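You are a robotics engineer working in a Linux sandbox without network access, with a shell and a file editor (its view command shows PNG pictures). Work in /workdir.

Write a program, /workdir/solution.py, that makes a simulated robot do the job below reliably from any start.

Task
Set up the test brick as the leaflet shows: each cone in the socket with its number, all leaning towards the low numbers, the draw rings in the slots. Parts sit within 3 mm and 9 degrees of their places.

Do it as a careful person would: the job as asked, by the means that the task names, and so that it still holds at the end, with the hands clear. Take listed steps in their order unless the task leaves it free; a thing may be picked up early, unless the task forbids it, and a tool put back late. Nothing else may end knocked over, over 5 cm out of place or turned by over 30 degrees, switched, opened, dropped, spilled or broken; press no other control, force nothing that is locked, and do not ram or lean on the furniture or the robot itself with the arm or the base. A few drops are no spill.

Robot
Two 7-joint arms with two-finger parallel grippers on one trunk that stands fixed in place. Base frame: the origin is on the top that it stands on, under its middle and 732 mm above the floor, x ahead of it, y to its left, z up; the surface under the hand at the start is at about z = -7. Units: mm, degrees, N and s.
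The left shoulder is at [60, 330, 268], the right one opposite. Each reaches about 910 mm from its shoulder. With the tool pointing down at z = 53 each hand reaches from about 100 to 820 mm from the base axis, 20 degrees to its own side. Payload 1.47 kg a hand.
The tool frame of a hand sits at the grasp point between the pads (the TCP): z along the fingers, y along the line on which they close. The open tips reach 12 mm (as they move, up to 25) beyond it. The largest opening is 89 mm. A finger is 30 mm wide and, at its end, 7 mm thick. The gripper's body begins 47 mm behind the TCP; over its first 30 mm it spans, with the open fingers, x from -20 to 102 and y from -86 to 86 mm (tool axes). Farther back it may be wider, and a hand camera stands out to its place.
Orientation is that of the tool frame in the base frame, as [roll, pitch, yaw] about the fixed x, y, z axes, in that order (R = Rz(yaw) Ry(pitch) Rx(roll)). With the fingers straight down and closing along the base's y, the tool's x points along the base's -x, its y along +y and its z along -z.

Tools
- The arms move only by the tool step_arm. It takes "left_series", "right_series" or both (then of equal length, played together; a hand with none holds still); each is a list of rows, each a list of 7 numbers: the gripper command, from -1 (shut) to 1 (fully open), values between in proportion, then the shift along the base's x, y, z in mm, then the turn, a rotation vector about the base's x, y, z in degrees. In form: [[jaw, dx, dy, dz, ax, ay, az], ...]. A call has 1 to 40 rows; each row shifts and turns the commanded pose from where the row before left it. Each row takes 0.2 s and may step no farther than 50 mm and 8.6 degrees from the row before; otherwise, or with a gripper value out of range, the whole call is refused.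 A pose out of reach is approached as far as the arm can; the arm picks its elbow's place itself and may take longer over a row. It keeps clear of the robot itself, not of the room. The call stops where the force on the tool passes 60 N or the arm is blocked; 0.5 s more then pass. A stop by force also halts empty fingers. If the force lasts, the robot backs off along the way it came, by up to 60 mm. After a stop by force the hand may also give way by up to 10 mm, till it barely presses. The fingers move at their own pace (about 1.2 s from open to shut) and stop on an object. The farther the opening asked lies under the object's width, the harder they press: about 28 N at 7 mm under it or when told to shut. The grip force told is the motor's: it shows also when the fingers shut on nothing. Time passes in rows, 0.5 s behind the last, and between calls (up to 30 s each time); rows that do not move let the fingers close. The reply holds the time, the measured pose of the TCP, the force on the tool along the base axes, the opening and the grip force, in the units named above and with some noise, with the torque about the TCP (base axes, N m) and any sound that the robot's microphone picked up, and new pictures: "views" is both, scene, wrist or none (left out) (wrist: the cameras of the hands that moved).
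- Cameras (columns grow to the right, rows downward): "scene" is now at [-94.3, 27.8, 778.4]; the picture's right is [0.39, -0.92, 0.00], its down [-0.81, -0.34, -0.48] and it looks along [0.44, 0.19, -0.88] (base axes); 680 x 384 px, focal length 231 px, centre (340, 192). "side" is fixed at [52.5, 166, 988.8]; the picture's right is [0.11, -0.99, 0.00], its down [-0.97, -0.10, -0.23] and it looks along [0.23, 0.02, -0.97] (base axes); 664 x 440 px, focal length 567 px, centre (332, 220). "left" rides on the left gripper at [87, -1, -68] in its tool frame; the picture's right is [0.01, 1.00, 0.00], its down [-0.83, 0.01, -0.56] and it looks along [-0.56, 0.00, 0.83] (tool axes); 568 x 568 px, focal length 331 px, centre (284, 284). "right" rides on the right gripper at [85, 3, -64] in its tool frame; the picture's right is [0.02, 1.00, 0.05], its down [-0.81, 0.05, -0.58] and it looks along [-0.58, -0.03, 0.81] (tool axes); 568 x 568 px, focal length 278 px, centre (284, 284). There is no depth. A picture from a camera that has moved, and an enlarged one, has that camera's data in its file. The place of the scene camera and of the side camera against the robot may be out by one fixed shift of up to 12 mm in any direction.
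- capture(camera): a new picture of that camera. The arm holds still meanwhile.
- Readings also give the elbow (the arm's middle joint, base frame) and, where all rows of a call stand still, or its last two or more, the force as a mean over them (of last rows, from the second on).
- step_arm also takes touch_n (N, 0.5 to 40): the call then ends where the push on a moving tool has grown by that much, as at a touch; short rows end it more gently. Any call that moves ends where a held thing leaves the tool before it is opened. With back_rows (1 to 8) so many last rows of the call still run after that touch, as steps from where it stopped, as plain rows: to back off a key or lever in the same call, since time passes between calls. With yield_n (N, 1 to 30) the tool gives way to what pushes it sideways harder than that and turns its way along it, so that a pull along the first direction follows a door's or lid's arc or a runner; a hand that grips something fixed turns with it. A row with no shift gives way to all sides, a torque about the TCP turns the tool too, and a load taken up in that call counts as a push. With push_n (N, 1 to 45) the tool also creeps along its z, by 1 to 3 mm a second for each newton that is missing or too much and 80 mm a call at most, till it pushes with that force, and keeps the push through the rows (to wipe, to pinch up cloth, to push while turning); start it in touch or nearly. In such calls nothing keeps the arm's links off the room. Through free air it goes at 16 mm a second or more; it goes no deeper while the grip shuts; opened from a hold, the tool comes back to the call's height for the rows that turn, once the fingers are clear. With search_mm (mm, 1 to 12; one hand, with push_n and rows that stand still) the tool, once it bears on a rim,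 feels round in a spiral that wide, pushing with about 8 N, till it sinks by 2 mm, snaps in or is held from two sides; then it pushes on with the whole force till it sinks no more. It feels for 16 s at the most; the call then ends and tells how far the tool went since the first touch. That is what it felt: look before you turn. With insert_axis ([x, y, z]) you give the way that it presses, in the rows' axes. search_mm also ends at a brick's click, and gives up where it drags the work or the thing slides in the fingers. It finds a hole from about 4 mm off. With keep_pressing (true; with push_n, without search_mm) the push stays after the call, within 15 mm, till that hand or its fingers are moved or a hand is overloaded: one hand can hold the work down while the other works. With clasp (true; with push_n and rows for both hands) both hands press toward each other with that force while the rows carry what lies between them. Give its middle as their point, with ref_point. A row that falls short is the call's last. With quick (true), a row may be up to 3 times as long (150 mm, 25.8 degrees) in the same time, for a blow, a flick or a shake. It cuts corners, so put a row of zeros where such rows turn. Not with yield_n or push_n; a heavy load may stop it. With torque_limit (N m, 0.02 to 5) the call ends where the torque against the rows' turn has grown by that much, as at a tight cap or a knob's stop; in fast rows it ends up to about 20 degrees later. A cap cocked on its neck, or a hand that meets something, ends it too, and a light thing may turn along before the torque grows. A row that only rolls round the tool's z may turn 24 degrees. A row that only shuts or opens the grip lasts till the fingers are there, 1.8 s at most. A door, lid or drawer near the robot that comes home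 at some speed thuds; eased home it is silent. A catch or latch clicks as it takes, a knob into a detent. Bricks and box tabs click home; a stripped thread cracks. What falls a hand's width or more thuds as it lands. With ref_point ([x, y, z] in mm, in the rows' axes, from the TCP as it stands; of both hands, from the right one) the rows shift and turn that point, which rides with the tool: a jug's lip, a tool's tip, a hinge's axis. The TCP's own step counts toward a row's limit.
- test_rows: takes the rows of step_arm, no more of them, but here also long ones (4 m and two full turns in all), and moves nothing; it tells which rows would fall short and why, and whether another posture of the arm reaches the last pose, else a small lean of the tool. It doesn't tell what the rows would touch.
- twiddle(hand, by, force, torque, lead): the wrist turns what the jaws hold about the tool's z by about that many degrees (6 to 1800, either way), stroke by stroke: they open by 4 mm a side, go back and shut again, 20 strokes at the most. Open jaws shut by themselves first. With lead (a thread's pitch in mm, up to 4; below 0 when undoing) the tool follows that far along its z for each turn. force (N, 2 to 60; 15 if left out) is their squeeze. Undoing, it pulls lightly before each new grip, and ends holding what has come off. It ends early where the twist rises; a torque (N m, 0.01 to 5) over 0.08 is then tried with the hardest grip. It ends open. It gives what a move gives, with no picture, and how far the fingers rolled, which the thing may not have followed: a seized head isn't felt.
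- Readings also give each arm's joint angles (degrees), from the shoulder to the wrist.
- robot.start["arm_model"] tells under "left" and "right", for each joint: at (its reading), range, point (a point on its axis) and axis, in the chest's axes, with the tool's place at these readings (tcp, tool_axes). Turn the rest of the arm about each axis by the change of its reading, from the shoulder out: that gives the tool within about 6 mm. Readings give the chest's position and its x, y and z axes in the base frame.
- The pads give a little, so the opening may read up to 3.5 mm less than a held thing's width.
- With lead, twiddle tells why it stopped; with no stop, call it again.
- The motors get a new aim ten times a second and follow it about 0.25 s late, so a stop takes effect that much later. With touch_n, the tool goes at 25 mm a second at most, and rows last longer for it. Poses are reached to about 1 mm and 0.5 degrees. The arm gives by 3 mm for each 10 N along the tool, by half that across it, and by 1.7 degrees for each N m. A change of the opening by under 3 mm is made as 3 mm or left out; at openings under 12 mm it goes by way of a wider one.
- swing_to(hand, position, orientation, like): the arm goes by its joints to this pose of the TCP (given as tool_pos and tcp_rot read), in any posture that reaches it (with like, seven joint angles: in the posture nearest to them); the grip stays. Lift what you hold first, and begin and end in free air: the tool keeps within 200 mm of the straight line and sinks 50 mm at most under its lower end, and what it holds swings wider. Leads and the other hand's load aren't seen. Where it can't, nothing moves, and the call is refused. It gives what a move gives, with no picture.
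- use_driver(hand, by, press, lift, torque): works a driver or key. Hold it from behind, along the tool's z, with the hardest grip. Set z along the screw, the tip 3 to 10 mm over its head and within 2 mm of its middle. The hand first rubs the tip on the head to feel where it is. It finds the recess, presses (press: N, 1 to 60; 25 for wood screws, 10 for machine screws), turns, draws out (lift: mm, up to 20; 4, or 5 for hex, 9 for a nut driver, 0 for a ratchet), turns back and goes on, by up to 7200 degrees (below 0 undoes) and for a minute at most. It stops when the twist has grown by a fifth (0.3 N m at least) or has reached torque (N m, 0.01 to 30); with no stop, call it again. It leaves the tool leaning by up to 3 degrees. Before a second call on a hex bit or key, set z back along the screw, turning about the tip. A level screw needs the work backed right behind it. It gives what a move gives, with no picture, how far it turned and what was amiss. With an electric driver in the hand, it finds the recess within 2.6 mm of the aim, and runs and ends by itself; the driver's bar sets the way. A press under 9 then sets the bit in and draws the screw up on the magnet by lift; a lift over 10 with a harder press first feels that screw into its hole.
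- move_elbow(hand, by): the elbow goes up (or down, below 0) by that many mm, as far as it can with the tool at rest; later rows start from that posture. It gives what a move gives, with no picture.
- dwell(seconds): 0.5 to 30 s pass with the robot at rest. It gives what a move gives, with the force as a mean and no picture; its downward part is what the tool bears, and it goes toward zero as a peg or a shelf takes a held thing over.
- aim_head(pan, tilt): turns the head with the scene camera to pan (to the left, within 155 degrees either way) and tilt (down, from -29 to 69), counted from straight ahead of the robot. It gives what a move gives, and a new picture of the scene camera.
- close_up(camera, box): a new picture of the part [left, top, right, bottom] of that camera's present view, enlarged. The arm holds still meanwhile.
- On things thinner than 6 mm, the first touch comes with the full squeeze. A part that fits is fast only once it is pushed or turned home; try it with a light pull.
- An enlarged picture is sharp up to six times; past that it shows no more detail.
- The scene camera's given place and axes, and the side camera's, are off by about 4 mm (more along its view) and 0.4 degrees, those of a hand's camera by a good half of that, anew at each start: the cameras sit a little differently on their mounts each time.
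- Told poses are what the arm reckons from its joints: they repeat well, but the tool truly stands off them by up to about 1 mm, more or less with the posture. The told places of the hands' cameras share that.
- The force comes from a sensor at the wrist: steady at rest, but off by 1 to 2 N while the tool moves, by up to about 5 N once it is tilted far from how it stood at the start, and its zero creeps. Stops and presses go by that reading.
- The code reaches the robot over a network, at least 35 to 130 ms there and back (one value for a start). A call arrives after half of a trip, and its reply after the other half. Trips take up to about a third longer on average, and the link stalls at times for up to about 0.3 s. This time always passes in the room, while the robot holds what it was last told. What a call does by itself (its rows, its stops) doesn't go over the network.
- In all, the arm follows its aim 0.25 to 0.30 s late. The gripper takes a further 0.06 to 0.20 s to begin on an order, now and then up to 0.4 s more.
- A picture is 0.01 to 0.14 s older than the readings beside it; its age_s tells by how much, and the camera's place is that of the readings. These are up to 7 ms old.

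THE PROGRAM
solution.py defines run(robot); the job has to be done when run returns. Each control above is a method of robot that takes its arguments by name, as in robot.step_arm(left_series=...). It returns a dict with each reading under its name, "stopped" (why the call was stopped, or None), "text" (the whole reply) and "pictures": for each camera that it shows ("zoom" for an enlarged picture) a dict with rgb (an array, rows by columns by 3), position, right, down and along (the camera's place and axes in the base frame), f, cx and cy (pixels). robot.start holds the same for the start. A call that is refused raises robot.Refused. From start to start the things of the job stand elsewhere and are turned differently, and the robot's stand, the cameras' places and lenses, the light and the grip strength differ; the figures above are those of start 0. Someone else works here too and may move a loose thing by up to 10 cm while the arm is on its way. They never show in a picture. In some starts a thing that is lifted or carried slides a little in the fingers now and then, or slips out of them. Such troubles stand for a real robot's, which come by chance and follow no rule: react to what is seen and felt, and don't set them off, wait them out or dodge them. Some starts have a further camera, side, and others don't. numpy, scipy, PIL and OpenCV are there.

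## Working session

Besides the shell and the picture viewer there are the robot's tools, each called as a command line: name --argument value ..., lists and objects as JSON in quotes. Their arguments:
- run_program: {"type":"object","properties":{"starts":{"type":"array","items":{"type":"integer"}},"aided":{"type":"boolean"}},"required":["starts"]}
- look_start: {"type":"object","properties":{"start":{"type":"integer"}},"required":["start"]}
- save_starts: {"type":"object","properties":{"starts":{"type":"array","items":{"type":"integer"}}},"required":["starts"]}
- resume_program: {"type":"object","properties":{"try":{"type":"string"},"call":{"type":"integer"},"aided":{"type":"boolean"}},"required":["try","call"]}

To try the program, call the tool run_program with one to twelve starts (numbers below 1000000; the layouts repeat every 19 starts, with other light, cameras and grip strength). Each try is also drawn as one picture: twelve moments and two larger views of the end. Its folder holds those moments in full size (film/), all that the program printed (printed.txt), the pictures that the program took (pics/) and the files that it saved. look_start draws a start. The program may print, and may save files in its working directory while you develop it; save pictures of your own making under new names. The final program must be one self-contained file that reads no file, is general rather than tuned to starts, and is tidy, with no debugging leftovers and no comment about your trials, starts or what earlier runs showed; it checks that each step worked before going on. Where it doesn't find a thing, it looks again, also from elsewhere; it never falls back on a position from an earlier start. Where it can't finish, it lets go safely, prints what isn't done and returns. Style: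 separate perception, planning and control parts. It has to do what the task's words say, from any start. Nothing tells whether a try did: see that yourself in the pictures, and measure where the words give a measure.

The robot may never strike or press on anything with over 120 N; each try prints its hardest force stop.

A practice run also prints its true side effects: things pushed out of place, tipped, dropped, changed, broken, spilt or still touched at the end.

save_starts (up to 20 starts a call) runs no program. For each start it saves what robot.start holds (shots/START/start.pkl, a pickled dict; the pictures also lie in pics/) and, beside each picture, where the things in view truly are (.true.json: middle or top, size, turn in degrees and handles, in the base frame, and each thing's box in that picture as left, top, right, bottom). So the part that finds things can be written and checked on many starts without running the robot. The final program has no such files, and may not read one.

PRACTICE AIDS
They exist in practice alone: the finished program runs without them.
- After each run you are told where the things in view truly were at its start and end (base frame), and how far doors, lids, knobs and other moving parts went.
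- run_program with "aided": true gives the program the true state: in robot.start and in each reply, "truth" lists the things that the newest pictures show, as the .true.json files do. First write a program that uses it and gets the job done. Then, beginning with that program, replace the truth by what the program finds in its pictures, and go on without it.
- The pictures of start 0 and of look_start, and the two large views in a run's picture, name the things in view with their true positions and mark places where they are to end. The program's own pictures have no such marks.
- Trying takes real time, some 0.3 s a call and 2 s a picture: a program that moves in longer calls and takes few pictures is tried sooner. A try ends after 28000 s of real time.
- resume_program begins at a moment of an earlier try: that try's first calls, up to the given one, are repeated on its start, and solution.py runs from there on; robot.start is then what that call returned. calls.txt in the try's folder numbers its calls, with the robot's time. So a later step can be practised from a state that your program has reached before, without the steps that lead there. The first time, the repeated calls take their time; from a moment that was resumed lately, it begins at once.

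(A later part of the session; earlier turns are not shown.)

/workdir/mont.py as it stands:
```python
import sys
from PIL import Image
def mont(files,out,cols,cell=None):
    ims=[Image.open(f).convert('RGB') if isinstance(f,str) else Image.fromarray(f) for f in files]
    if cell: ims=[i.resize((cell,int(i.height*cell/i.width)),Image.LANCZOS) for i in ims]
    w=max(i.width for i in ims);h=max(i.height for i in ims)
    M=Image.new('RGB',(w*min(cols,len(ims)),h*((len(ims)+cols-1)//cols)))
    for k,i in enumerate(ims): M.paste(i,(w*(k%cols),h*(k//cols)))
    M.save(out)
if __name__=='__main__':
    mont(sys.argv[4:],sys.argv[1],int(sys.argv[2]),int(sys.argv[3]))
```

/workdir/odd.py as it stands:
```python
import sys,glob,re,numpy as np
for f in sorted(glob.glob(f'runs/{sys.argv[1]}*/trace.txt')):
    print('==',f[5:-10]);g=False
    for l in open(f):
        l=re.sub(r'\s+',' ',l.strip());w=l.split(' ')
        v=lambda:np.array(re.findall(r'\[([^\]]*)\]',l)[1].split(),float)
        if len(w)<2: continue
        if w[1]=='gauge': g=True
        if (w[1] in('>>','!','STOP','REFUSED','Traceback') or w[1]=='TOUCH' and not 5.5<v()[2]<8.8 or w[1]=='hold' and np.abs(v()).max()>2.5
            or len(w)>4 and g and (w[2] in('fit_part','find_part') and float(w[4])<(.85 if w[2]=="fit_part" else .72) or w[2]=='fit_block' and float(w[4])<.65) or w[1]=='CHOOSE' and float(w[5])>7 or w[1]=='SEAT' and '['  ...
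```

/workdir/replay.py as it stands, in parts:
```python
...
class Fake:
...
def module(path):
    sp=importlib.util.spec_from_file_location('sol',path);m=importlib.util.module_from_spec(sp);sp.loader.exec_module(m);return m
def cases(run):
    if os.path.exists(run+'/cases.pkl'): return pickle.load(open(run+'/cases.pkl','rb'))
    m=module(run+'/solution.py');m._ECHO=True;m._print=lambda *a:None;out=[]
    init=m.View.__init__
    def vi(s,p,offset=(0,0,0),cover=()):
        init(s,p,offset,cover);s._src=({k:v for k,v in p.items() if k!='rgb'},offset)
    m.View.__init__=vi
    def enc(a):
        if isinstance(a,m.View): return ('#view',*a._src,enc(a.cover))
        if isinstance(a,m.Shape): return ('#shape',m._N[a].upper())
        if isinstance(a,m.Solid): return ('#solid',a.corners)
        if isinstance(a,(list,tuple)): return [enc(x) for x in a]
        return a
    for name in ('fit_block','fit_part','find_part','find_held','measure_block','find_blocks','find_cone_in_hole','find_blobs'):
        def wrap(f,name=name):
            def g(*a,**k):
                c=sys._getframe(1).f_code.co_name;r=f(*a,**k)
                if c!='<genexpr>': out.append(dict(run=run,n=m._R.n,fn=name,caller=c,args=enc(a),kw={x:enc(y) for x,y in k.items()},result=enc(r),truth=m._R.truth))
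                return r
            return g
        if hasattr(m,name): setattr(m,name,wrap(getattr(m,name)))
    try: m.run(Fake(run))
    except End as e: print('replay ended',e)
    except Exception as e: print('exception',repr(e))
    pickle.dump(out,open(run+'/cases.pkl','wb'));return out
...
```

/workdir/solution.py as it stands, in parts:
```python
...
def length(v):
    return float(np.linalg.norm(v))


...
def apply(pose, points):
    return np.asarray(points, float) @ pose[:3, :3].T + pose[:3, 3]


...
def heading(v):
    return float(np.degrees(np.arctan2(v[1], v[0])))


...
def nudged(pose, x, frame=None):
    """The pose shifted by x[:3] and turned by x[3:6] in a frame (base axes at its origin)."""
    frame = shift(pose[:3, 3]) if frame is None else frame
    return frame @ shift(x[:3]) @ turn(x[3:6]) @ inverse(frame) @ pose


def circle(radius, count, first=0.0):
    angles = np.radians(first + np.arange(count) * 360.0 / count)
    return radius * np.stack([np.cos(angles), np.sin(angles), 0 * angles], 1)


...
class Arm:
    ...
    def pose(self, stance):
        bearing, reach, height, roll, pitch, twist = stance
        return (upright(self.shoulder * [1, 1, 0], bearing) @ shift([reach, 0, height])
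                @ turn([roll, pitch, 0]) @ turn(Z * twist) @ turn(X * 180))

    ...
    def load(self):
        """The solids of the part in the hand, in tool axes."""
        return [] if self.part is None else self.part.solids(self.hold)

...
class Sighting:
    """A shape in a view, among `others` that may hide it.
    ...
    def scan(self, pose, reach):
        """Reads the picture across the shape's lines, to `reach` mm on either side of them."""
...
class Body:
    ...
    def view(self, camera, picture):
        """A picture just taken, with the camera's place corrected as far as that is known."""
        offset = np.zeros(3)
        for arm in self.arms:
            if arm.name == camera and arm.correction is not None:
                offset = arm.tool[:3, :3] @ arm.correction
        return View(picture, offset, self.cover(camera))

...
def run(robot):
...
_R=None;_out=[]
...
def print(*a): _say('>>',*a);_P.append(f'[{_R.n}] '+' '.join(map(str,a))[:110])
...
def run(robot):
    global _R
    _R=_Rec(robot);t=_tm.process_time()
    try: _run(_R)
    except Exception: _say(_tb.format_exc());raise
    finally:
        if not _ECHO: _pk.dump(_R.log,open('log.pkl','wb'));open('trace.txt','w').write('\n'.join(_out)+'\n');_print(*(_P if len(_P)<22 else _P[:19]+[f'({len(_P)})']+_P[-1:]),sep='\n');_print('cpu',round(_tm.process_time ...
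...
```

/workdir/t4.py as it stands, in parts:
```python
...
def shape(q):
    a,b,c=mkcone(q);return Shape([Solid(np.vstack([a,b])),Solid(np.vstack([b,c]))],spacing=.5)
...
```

```bash
cd /workdir && python odd.py 030 | grep -v -e 'track_block fit_block holder' -e 'find_part ring 0.[0-4]' -e 'fit_part ring 0.8' -e 'All cones' -e ' hold ' | cut -c1-150
```

```text
== 030_start201
== 030_start209
[176] TOUCH True [-0.2 0.1 14.6 -0.2 0.2 -0. ] [-0.2 0.1 -0.2]
[232] TOUCH True [ 0.7 0.2 14.9 -0. -0.1 -0.2] [0. 0.7 0.1]
[233] TOUCH True [-0.1 0. 14.9 0. 0. 0. ] [0.2 0.5 0.1]
[234] STOP stopped in row 3 (left hand): it sank and bears again, or is held from two sides; the commanded pose is now the measured one
[234] TOUCH True [-0.2 1.4 -7.9 -0.1 0.2 -0. ] [-0.2 0.1 0.8] stopped in row 3 (left hand): it sank and bears again, or is held from two sides; the co
[263] TOUCH True [ 0.7 0.2 15.7 0.1 -0. 0.3] [ 0.1 0.6 -0.1]
[264] TOUCH True [-0.1 0. 15.7 0. 0. 0. ] [-0.1 0.7 0.1]
[265] TOUCH False [-1.4 -0.7 -7.9 -0.5 -0.2 -0.5] [ 2.1 -3.1 5.2] ['the left tool went since the first touch: [-1.3, -0.5, 0.0]']
== 030_start212
[266] fit_free_part fit_part cone 0.27 [343.2 79. 52.5] yaw -122.7 tilt 0.8 ERR [0.2 0. 1.5] 1.3 t0
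== 030_start213
[43] spot_part find_part ring 0.70 [ 530.4 -317.6 24. ] yaw 105.0 tilt 0.0 ERR [-10.6 0.4 -2. ] -1.0 t0
[45] spot_part find_part ring 0.70 [ 530.4 -317.7 24. ] yaw -75.0 tilt 0.0 ERR [-10.6 0.3 -2. ] -1.0 t0
[288] fit_free_part fit_part ring 0.78 [ 365.6 -251. 44.8] yaw -39.5 tilt 1.2 ERR [-0.4 -0. -2.2] 0.5 t0
== 030_start214
[52] spot_part find_part ring 0.65 [140.2 100.1 23.5] yaw -158.4 tilt 0.0 ERR [ -0.8 -10.9 1.5] -1.4 t0
[294] TOUCH True [ 0.6 0.6 15.1 -0.2 0. 0.1] [-0.1 -1. 1.4]
[295] TOUCH True [ 0. 0. 15. 0. 0. 0.] [-0.1 -1. 1.4]
[296] STOP stopped in row 3 (left hand): it sank and bears again, or is held from two sides; the commanded pose is now the measured one
[296] TOUCH True [-1. -0.6 -7.4 0.5 -0. -0. ] [-0.1 -0.7 1.5] stopped in row 3 (left hand): it sank and bears again, or is held from two sides; the co
[304] align fit_block brick 0.59 [263.9 230.1 12.4] yaw -106.2 tilt 0.0 ERR [-0.1 -0.9 1.4] -0.2 t0
== 030_start215
[67] TOUCH True [ 0.1 -0. 16.1 0. 0. -0.1] [-0.3 -0.3 0.6]
[68] STOP stopped in row 3 (right hand): it sank and bears again, or is held from two sides; the commanded pose is now the measured one
[68] TOUCH True [-1. -0.4 -8. 0.6 -0.1 -0. ] [0.4 1.2 1.2] stopped in row 3 (right hand): it sank and bears again, or is held from two sides; the comm
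[233] TOUCH True [ 0.4 0.2 14.4 0.1 -0.3 -0.3] [-0.2 -0.1 0.7]
[269] fit_free_part fit_part cone 0.00 [387. -88.3 49.5] yaw -49.4 tilt 0.2 ERR [-0. -0.3 0.5] -0.4 t0
== 030_start216
[278] fit_free_part fit_part ring 0.00 [294.2 302.5 42.3] yaw 81.5 tilt 0.5 ERR [ 0.2 -0.5 1.3] 0.5 t0
== 030_start217
[40] spot_part find_part ring 0.69 [ 378.7 -352.2 17.4] yaw 110.8 tilt 0.0 ERR [-15.3 13.8 -0.6] 1.8 t0
[41] spot_part find_part ring 0.70 [ 378.7 -352.2 17.4] yaw 110.8 tilt 0.0 ERR [-15.3 13.8 -0.6] 1.8 t0
[42] spot_part find_part ring 0.70 [ 378.7 -352.2 17.4] yaw 110.8 tilt 0.0 ERR [-15.3 13.8 -0.6] 1.8 t0
[274] fit_free_part fit_part cone 0.33 [230.9 -99.1 47. ] yaw -36.1 tilt 0.2 ERR [-0.1 0.9 -1. ] -1.1 t0
== 030_start218
== 030_start219
[242] TOUCH True [ 0.2 0.6 15.7 0.2 -0.3 -0.3] [ 0.1 -0.5 0.4]
[243] TOUCH True [ 0. -0.1 15.7 0. 0. 0. ] [ 0.1 -0.4 0.2]
[244] STOP stopped in row 3 (right hand): it sank and bears again, or is held from two sides; the commanded pose is now the measured one
[244] TOUCH True [-0.1 -0.4 -7.8 -0.9 0.1 -0.1] [ 0.2 -0.2 0.6] stopped in row 3 (right hand): it sank and bears again, or is held from two sides; the
[252] CHOOSE ring 3 right 17.72 9.55 15.06 [ -6.5 450.1 34.3 66.4 -14.8 77.5] [ -8.1 169.8 56.1 67.9 -2.8 87.6]
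== 030_start220
[266] fit_free_part fit_part ring 0.79 [283.1 108.5 37.4] yaw 84.3 tilt 1.4 ERR [ 0.1 0.5 -0.6] -0.7 t0
== 030_start221
[280] fit_free_part fit_part cone 0.00 [ 363.5 -136.6 50.6] yaw -81.4 tilt 0.1 ERR [ 0.5 0.4 -0.4] -0.4 t0
```

```bash
cd /workdir && cat runs/02[2-9]*/trace.txt runs/03*/trace.txt | awk '$2=="align"&&$4=="brick"{printf "%.2f\n", int($5*20)/20}' | sort | uniq -c | tr '\n' ' '; cat show.py | head -30; export OMP_NUM_THREADS=1; cat > t68.py <<'E'
"""draws block fits: t68.py run:n ..."""
import replay,numpy as np,sys,cv2
from mont import *
ims=[]
for a in sys.argv[1:]:
    name,n=a.split(':');run='runs/'+name.replace('_','_start');m=replay.module(run+'/solution.py');m._ECHO=True;m._print=lambda *a:None;f0=m.fit_block
    def fb(view,shape,guess,doubt,others=(),**k):
        r=f0(view,shape,guess,doubt,others,**k)
        if m._R.n==int(n):
            s=m.Sighting(view,shape,None,others);sc=s.scan(r.pose,1.5)
            clear=np.clip(sc.peaks/view.grain-2,0,1)*np.clip(4*sc.peaks/(sc.peaks.max(1,keepdims=True)+1e-6),0,1);hits=(clear*np.exp(-(sc.offsets/max(1.6,.5/sc.step))**2)).max(1)
            im=np.uint8(view.rgb).copy()
            for p,h in zip(sc.pixels,hits): cv2.circle(im,tuple(np.int32(p).tolist()),1,(int(255*(1-h)),int(255*h),0),-1)
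            ims.append(im);print(a,r.quality,view.grain,sc.step)
        return r
    m.fit_block=fb
    try: m.run(replay.Fake(run,int(n)))
    except replay.End: pass
mont(ims,'v/a.png',2,568)
E
python t68.py 029_205:114 030_214:304
```

```text
      1 0.45       1 0.55       3 0.60       2 0.65       8 0.70      17 0.75      48 0.80     174 0.85     424 0.90     203 0.95 """show.py RUN:N[:fn] ... draws the stored (or re-run with -r) results"""
from dev import *;import lib,replay,sys;from lib import *
def overlay(c,rerun=False):
    a=replay.dec(c['args'],lib);v=a[0]
    r=getattr(lib,c['fn'])(*a,**{k:replay.dec(x,lib) for k,x in c['kw'].items()}) if rerun else c['result']
    if c['fn']=='find_cone_in_hole': r=r[0];sh=CONE;oth=a[2]
    else: sh=a[1];oth=next((x for x in a[2:] if isinstance(x,list) and x and isinstance(x[0],list) and isinstance(x[0][0],Solid)),[])
    if c['fn']=='find_blocks': r=r[0] if r else (0,None)
    q,pose=r;im=np.ascontiguousarray(np.uint8(np.clip(v.rgb*min(2,110/v.rgb.mean()),0,255)))
    if pose is not None:
        s=Sighting(v,sh,v.likeness(colour_in(v,part_mask(v,sh,pose))) if sh in(CONE,RING) else None,oth);s.find_edges(pose,2);im=draw(s,pose,im)
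    cv2.putText(im,f"{c['run'][5:]}:{c['n']} {c['caller']} {q:.2f}",(5,18),0,.6,(255,255,0),2);return im
if __name__=='__main__':
    ims=[]
    for x in sys.argv[1:]:
        if x[0]=='-': continue
        r,n,*fn=x.split(':');r=glob.glob('runs/'+r.replace('_','_start'))[0]
        for c in replay.cases(r):
            if c['n']==int(n) and c['fn'] not in('find_blobs','measure_block') and (not fn or c['fn']==fn[0]): ims.append(overlay(c,'-r' in sys.argv))
    mont(ims,'v/a.png',3 if len(ims)>4 else 2,480 if len(ims)>4 else 568)
029_205:114 0.6142674575171947 0.4199383854866028 0.20382607082239457
030_214:304 0.592649530961317 0.7987443804740906 0.4408633113360759
```

View /workdir/v/a.png

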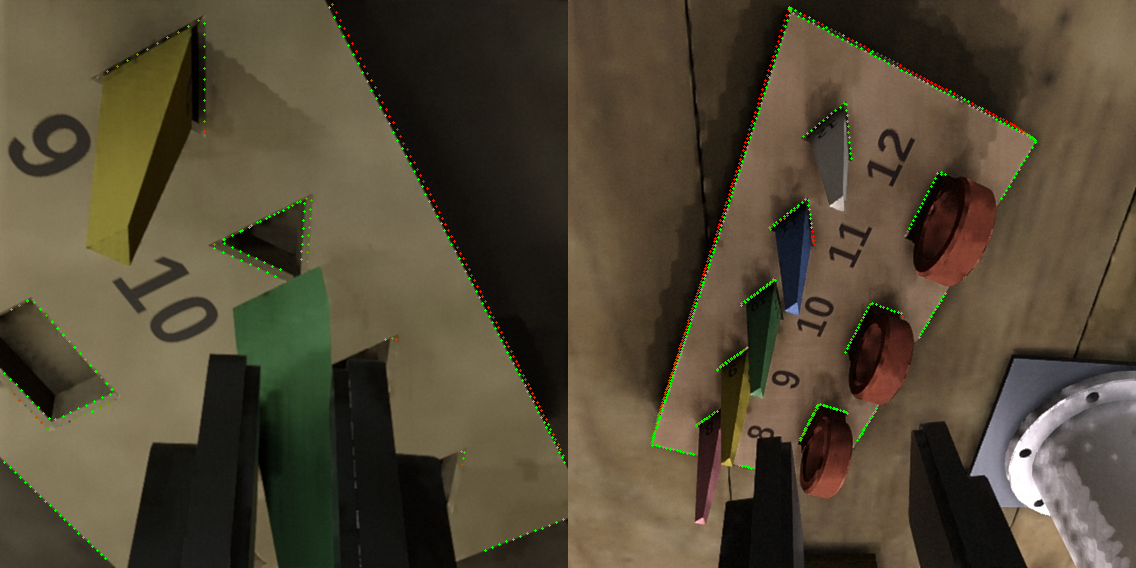

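```bash
cd /workdir && export OMP_NUM_THREADS=1; cat > t69.py <<'E'
import replay,numpy as np,sys,pickle,glob,multiprocessing as mp
def one(run):
    m=replay.module(run+'/solution.py');m._ECHO=True;m._print=lambda *a:None;f0=m.fit_block;out=[]
    def rec(view,shape,pose,others,tag):
        s=m.Sighting(view,shape,None,others);sc=s.scan(pose,1.5)
        T=[t for t in m._R.truth if t['name']==('test brick' if shape is m.BRICK else 'cone holder')]
        if sc is None or not T: return
        clear=np.clip(sc.peaks/view.grain-2,0,1)*np.clip(4*sc.peaks/(sc.peaks.max(1,keepdims=True)+1e-6),0,1);hits=(clear*np.exp(-(sc.offsets/max(1.6,.5/sc.step))**2)).max(1)
        e=m.length((m.apply(pose,shape.middle)-T[0]['centre'])[:2]);a=abs(m.wrap(m.heading(pose[:3,0])-T[0]['yaw']))
        out.append(dict(run=run,n=m._R.n,tag=tag,brick=shape is m.BRICK,hits=hits,outline=sc.outline,rim=shape.on_rim[sc.index],z=shape.points[sc.index,2],e=e,a=a,hand=view.size[0]==view.size[1]))
    rng=np.random.default_rng(0)
    def fb(view,shape,guess,doubt,others=(),**k):
        r=f0(view,shape,guess,doubt,others,**k);rec(view,shape,r.pose,others,{1:'measure',2:'align',4:'track',5:'find'}[doubt])
        if doubt in(2,4):
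            for _ in range(3):
                g=m.nudged(guess,[*m.circle(rng.uniform(8,70),1,rng.uniform(0,360))[0],0,0,0]);rec(view,shape,f0(view,shape,g,doubt,others,**k).pose,others,{2:'align',4:'track'}[doubt])
        return r
    m.fit_block=fb
    try: m.run(replay.Fake(run))
    except replay.End: pass
    return out
if __name__=='__main__':
    pickle.dump(sum(mp.Pool(2).map(one,sorted(glob.glob('runs/029*'))+['runs/030_start214','runs/030_start216'],1),[]),open('blocks.pkl','wb'))
E
time python t69.py; cat > t70.py <<'E'
import pickle,numpy as np
np.set_printoptions(precision=2,suppress=True,linewidth=200)
D=pickle.load(open('blocks.pkl','rb'))
W={'old':lambda d:np.where(d['outline'],1,.3+.2*d['rim']),
'top':lambda d:np.where(d['rim'],.5,np.where(d['z']>-.1,1,.3)),
'top rim1':lambda d:np.where(d['z']>-2,1,.3),
'flat':lambda d:np.where(d['rim'],.5,1),'ones':lambda d:np.ones(len(d['z']))}
for tag in('align','track','find'):
  for k,w in W.items():
    def q(d):
        x=d['hits']@w(d)/max(w(d).sum(),30)
        return min(x,d['hits']@d['rim']/max(d['rim'].sum(),30)) if tag=='find' else x
    good=lambda d:d['e']<(3.5 if d['hand'] else 22) and d['a']<2.5
    bad=lambda d:d['e']>(6 if d['hand'] else 30) or d['a']>6
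    G=np.sort([q(d) for d in D if d['tag']==tag and good(d)]);B=np.sort([q(d) for d in D if d['tag']==tag and bad(d)])
    print(tag,k,len(G),G[:4],np.percentile(G,[3,10,50]),len(B),B[-5:])
E
python t70.py
```

```text
align old 242 [0.45 0.59 0.61 0.67] [0.77 0.83 0.92] 733 [0.61 0.62 0.65 0.79 0.8 ]
align top 242 [0.45 0.78 0.79 0.8 ] [0.82 0.86 0.92] 733 [0.61 0.62 0.65 0.68 0.8 ]
align top rim1 242 [0.5  0.75 0.76 0.78] [0.79 0.83 0.9 ] 733 [0.53 0.53 0.54 0.65 0.73]
align flat 242 [0.45 0.68 0.69 0.72] [0.79 0.84 0.93] 733 [0.61 0.65 0.66 0.73 0.8 ]
align ones 242 [0.5  0.71 0.71 0.75] [0.78 0.82 0.9 ] 733 [0.53 0.54 0.54 0.7  0.73]
track old 245 [0.33 0.33 0.36 0.37] [0.4  0.53 0.87] 687 [0.58 0.59 0.6  0.6  0.62]
track top 245 [0.32 0.34 0.35 0.37] [0.41 0.53 0.88] 687 [0.6  0.6  0.61 0.63 0.63]
track top rim1 245 [0.32 0.37 0.38 0.38] [0.4  0.54 0.86] 687 [0.56 0.56 0.57 0.58 0.63]
track flat 245 [0.32 0.35 0.37 0.37] [0.42 0.56 0.87] 687 [0.59 0.59 0.6  0.6  0.61]
track ones 245 [0.34 0.35 0.38 0.38] [0.41 0.55 0.85] 687 [0.55 0.56 0.56 0.56 0.58]
find old 140 [0.62 0.68 0.68 0.69] [0.69 0.71 0.78] 1042 [0.57 0.58 0.58 0.62 0.62]
find top 140 [0.62 0.68 0.68 0.69] [0.7  0.71 0.78] 1042 [0.57 0.57 0.58 0.58 0.62]
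find top rim1 140 [0.62 0.68 0.68 0.69] [0.7  0.71 0.78] 1042 [0.57 0.57 0.58 0.58 0.62]
find flat 140 [0.62 0.68 0.68 0.69] [0.69 0.71 0.78] 1042 [0.57 0.57 0.58 0.58 0.58]
find ones 140 [0.62 0.68 0.68 0.69] [0.7  0.71 0.78] 1042 [0.57 0.58 0.58 0.58 0.59]
real	5m42.414s
user	10m56.380s
sys	0m13.358s
```

```bash
cd /workdir && ls && wc -l src/*.py && cat build.sh && grep -n "support" src/*.py
```

```text
a.txt
b.txt
bench.pkl
bench0.pkl
bench1.pkl
blocks.pkl
build.sh
cal0.pkl
col.npy
dev.py
devtail.py
e.py
e1.py
e10.py
e2.py
e3.py
e4.py
e5.py
e6.py
e7.py
e8.py
e9.py
ev.py
exp_lib.py
extra.py
extra_drop.py
extra_moved.py
f.sh
fallback_028.py
lib.py
mont.py
odd.py
pics
replay.py
runs
shots
show.py
sim.py
simplot.py
solution.py
src
src_v1
src_v2
src_v3
src_v4
src_v5
st.py
start0
sub.py
t1.py
t10.py
t11.py
t12.py
t13.py
t14.py
t15.py
t16.py
t17.py
t18.py
t19.py
t2.py
t20.py
t21.py
t22.py
t23.py
t24.py
t25.py
t26.py
t27.py
t28.py
t29.py
t3.py
t30.py
t31.py
t32.py
t33.py
t34.py
t35.py
t36.py
t37.py
t38.py
t39.py
t4.py
t40.py
t41.py
t42.py
t43.py
t44.py
t45.py
t46.py
t47.py
t48.py
t49.py
t5.py
t50.py
t51.py
t52.py
t53.py
t54.py
t55.py
t56.py
t57.py
t58.py
t59.py
t6.py
t60.py
t61.py
t62.py
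t63.py
t64.py
t65.py
t66.py
t67.py
t68.py
t69.py
t7.py
t70.py
t8.py
t9.py
v
worlds.pkl
   198 src/a_geometry.py
   289 src/b_models.py
   211 src/c_vision.py
   382 src/d_finding.py
   157 src/e_world.py
   300 src/f_planning.py
   210 src/g_control.py
   529 src/h_job.py
  2276 total
cd /workdir; cat src/[a-z]_*.py > lib.py; cat lib.py devtail.py $1 > solution.py
src/c_vision.py:170:    def support(self, pose, rims_only=False):
src/d_finding.py:60:    return Match(min(sighting.support(pose) for sighting in sightings), pose)
src/d_finding.py:84:        support, pose = fit_leaflet([sighting], guess, (25, 18, 12, 8, 6)[first:])
src/d_finding.py:85:        fits.append(Match(support * contrast(fine, pose, np.zeros((1, 3)), 9)[0], pose))
src/d_finding.py:116:    return -x if sighting.support(tool @ shift(x)) > 0.6 else None
src/d_finding.py:149:    quality = sighting.support(pose)
src/d_finding.py:150:    return Match(min(quality, sighting.support(pose, rims_only=True)) if size_doubt else quality, pose)
src/d_finding.py:216:        support = np.mean([s.support(pose) for s, pose in zip(sightings, poses(x))])
src/d_finding.py:217:        return support - 0.003 * length(x / np.maximum(spread, 1e-6)) ** 2, x
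src/d_finding.py:356:    """The match of a part in the later of two views, rated by the view that supports it less."""
```

```bash
cd /workdir && cat src/c_vision.py && cat t70.py
```

```text
# ======================================================================================
# Perception: pictures, and fitting models to them
# ======================================================================================

OPPONENT = np.array([[1 / 3, 1 / 3, 1 / 3], [1, -1, 0], [0.5, 0.5, -1]], np.float32)
Scan = collections.namedtuple("Scan", "index outline pixels normals step probe offsets peaks darkens")


def blur(image, sigma):
    return cv2.GaussianBlur(image, (0, 0), sigma)


def sample(image, pixels):
    """Values at sub-pixel places, given as an array of rows by columns by 2."""
    pixels = np.clip(pixels - 0.5, -1e4, 1e4).astype(np.float32)
    return cv2.remap(image, pixels, None, cv2.INTER_LINEAR, borderMode=cv2.BORDER_REPLICATE)


def tone(rgb):
    """Log brightness, red against green and yellow against blue; shade leaves the last two."""
    return np.log(np.asarray(rgb, np.float32) + 6) @ OPPONENT.T


class View:
    """A picture with its camera. `cover` lists the (solid, pose) pairs that may hide things."""

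    def __init__(self, picture, offset=(0, 0, 0), cover=()):
        self.rgb = np.asarray(picture["rgb"], np.float32)
        self.pose = shift(offset) @ camera_pose(picture)
        self.eye = self.pose[:3, 3]
        self.f = picture["f"]
        self.centre = np.array([picture["cx"], picture["cy"]])
        self.size = np.array(self.rgb.shape[1::-1])
        self.cover = self.in_frame(cover)
        self.free = np.pad(1 - self.silhouette(self.cover)[1:-1, 1:-1], 1).astype(np.float32)
        self.contrast = blur(self.rgb @ OPPONENT.T, 0.8)
        slopes = np.linalg.norm(self.contrast[::3, 2::3] - self.contrast[::3, :-2:3], axis=2) / 2
        self.grain = max(0.25, float(np.percentile(slopes, 40)))
        self.tones = tone(blur(self.rgb, 1.0))

    def pixels(self, local):
        """Pixels of points in the camera's own axes."""
        return self.centre + self.f * local[..., :2] / np.maximum(local[..., 2:], 1.0)

    def project(self, points):
        return self.pixels(apply(inverse(self.pose), points))

    def rays(self, pixels):
        flat = (np.asarray(pixels, float) - self.centre) / self.f
        return np.concatenate([flat, np.ones_like(flat[..., :1])], -1) @ self.pose[:3, :3].T

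    def on_plane(self, pixels, point, normal=Z):
        rays = self.rays(pixels)
        return self.eye + rays * (((point - self.eye) @ normal) / (rays @ normal))[..., None]

    def contains(self, pixels, border=2):
        return np.all((pixels > border) & (pixels < self.size - border), -1)

    def in_frame(self, solids):
        """Those of the (solid, pose) pairs that reach into the picture."""
        corners = self.rays(self.size * [[0, 0], [1, 0], [1, 1], [0, 1]])
        inward = np.vstack([np.cross(corners, np.roll(corners, -1, 0)), self.pose[:3, 2]])
        return [(solid, pose) for solid, pose in solids
                if ((apply(pose, solid.corners) - self.eye) @ inward.T).max(0).min() > 0]

    def hidden(self, points, others=()):
        out = np.zeros(len(points), bool)
        for solid, pose in [*self.cover, *others]:
            back = inverse(pose)
            out |= solid.entry(apply(back, self.eye), apply(back, points), 1 / size_of(pose)) < 1
        return out

    def shows(self, point):
        return self.contains(self.project(point), 20) and not self.hidden(point[None])[0]

    def mm_per_pixel(self, point):
        return max(apply(inverse(self.pose), point)[2], 1.0) / self.f

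    def fill(self, clouds, shrink=1):
        """A mask of the hulls of some sets of points, in a picture that many times smaller."""
        mask = np.zeros(tuple(self.size[::-1] // shrink), np.uint8)
        for points in clouds:
            corners = np.clip(self.project(points) / shrink - 0.5, -2e4, 2e4)
            cv2.fillConvexPoly(mask, cv2.convexHull((corners * 16).astype(np.int32)), 1, shift=4)
        return mask

    def silhouette(self, solids, shrink=1):
        return self.fill([apply(pose, solid.corners) for solid, pose in solids], shrink)

    def tone_at(self, points):
        return np.median(sample(self.tones, self.project(points)[None])[0], 0)

    def background(self, width):
        """The tones of the picture with all things removed that are well under `width` pixels."""
        size = np.maximum(self.size * min(1.0, 21 / width), 8).astype(int)
        small = cv2.resize(np.uint8(self.rgb), tuple(size), interpolation=cv2.INTER_AREA)
        return tone(cv2.resize(cv2.medianBlur(small, 21), tuple(self.size)))

    def likeness(self, colour):
        """For each pixel, from 0 to 1, how much it looks like a surface of this tone."""
        off = self.tones - colour
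        spread = 0.05 + 0.2 * length(np.median(off[::8, ::8, 1:], (0, 1)))
        too_dark = np.clip(-off[..., 0] - 0.45, 0, None) / 0.25
        return np.exp(-0.5 * ((off[..., 1:] ** 2).sum(-1) / spread ** 2 + too_dark ** 2))


class Sighting:
    """A shape in a view, among `others` that may hide it.

    With a likeness map it is a coloured part, without one a light block with dark holes.
    """

    def __init__(self, view, shape, likeness=None, others=()):
        self.view, self.shape, self.likeness = view, shape, likeness
        self.others = view.in_frame(others)

    def scan(self, pose, reach):
        """Reads the picture across the shape's lines, to `reach` mm on either side of them."""
        view, shape = self.view, self.shape
        index, outline = shape.lines_seen(apply(inverse(pose), view.eye))
        world = apply(pose, shape.points[index])
        pixels = view.project(world)
        keep = view.contains(pixels, 3) & ~view.hidden(world, self.others)
        if not keep.any():
            return None
        index, outline, pixels = index[keep], outline[keep], pixels[keep]
        step = view.mm_per_pixel(np.median(world[keep], 0))
        along, out = (view.project(apply(pose, shape.points[index] + 0.1 * d[index])) - pixels
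                      for d in (shape.along, shape.out))
        along = unit(along)
        normals = along[:, ::-1] * [1, -1]
        normals *= np.where((normals * out).sum(1) < 0, -1, 1)[:, None]
        span = int(np.clip(np.ceil(reach / step), 2, 60))
        probe = pixels[:, None] + np.arange(-span - 3, span + 4)[:, None] * normals[:, None]
        profile = np.mean([sample(view.contrast, probe + k * along[:, None])
                           for k in (-1.5, 0, 1.5)], 0)
        slope = (profile[:, 2:] - profile[:, :-2]) / 2
        strength = np.linalg.norm(slope, axis=2)
        a, b, c = strength[:, 1:-3], strength[:, 2:-2], strength[:, 3:-1]
        fine = np.clip(0.5 * (a - c) / np.minimum(a - 2 * b + c, -1e-6), -0.5, 0.5)
        return Scan(index, outline, pixels, normals, step, probe, np.arange(-span, span + 1) + fine,
                    b * ((b >= a) & (b >= c)), slope[:, 2:-2, 0] < 0)

    def find_edges(self, pose, reach):
        """Picks for each point of the shape's lines the likeliest edge near it."""
        scan = self.scan(pose, reach)
        if scan is None:
            self.points, self.found, self.normals = np.zeros((1, 3)), np.zeros(2), np.zeros((1, 2))
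            self.weights, self.step = np.zeros(1), 1.0
            return
        span = scan.offsets.shape[1] // 2
        if self.likeness is None:
            fits = np.where(scan.darkens, 1.0, 0.4 * ~self.shape.on_rim[scan.index, None])
        else:
            like = sample(self.likeness, scan.probe)
            fits = np.where(scan.outline[:, None], np.clip(like[:, :-6] - like[:, 6:], 0.12, 1),
                            0.5 * (reach < 1.5))
        score = np.sqrt(scan.peaks) * fits * np.exp(-0.5 * (scan.offsets / span) ** 2)
        pick = np.arange(len(score)), score.argmax(1)
        self.points, self.normals, self.step = self.shape.points[scan.index], scan.normals, scan.step
        self.found = scan.pixels + scan.offsets[pick][:, None] * scan.normals
        self.weights = np.clip((scan.peaks[pick] - 0.7) / 2.5, 0, 1) * np.clip(fits[pick] * 4, 0, 1)

    def misses(self, pose):
        """How far, in pixels, the lines at this pose lie from the edges found."""
        return ((self.view.project(apply(pose, self.points)) - self.found) * self.normals).sum(1)

    def support(self, pose, rims_only=False):
        """The share of the shape's lines that lies on clear edges; the outline counts most."""
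        scan = self.scan(pose, 1.5)
        if scan is None:
            return 0.0
        clear = (np.clip(scan.peaks / self.view.grain - 2, 0, 1)
                 * np.clip(4 * scan.peaks / (scan.peaks.max(1, keepdims=True) + 1e-6), 0, 1))
        hits = (clear * np.exp(-(scan.offsets / max(1.6, 0.5 / scan.step)) ** 2)).max(1)
        on_rim = self.shape.on_rim[scan.index]
        weights = on_rim if rims_only else np.where(scan.outline, 1.0, 0.3 + 0.2 * on_rim)
        return float(hits @ weights / max(weights.sum(), 30))


def fit_edges(sightings, poses_of, spread, reaches, start=0.0):
    """Finds the numbers x for which poses_of(x) lays each sighting's shape on its edges.

    `spread` tells how far each number may plausibly be from zero; `reaches` are the
    narrowing search widths in mm.
    """
    spread = np.asarray(spread, float)
    free = np.flatnonzero(spread > 0)
    x = np.zeros(len(spread)) + start
    prior = np.diag(spread[free] ** -2.0)

    def misses(values):
        return np.concatenate([s.misses(p) for s, p in zip(sightings, poses_of(values))])

    for reach in reaches:
        for sighting, pose in zip(sightings, poses_of(x)):
            sighting.find_edges(pose, reach)
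        weights = np.concatenate([s.weights for s in sightings])
        width = np.concatenate([np.full(len(s.weights), max(0.7, 0.3 * reach / s.step))
                                for s in sightings])
        now = misses(x)
        steps = np.eye(len(x))[free] * 1e-4
        slopes = np.stack([(misses(x + step) - now) / 1e-4 for step in steps], 1)
        for _ in range(5):
            now = misses(x)
            trust = weights / (1 + (now / width) ** 2) ** 2 / (3 * width) ** 2
            normal = slopes.T @ (slopes * trust[:, None]) + prior
            x[free] -= np.linalg.solve(normal, slopes.T @ (trust * now) + prior @ x[free])
    return x
import pickle,numpy as np
np.set_printoptions(precision=2,suppress=True,linewidth=200)
D=pickle.load(open('blocks.pkl','rb'))
W={'old':lambda d:np.where(d['outline'],1,.3+.2*d['rim']),
'top':lambda d:np.where(d['rim'],.5,np.where(d['z']>-.1,1,.3)),
'top rim1':lambda d:np.where(d['z']>-2,1,.3),
'flat':lambda d:np.where(d['rim'],.5,1),'ones':lambda d:np.ones(len(d['z']))}
for tag in('align','track','find'):
  for k,w in W.items():
    def q(d):
        x=d['hits']@w(d)/max(w(d).sum(),30)
        return min(x,d['hits']@d['rim']/max(d['rim'].sum(),30)) if tag=='find' else x
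    good=lambda d:d['e']<(3.5 if d['hand'] else 22) and d['a']<2.5
    bad=lambda d:d['e']>(6 if d['hand'] else 30) or d['a']>6
    G=np.sort([q(d) for d in D if d['tag']==tag and good(d)]);B=np.sort([q(d) for d in D if d['tag']==tag and bad(d)])
    print(tag,k,len(G),G[:4],np.percentile(G,[3,10,50]),len(B),B[-5:])
```

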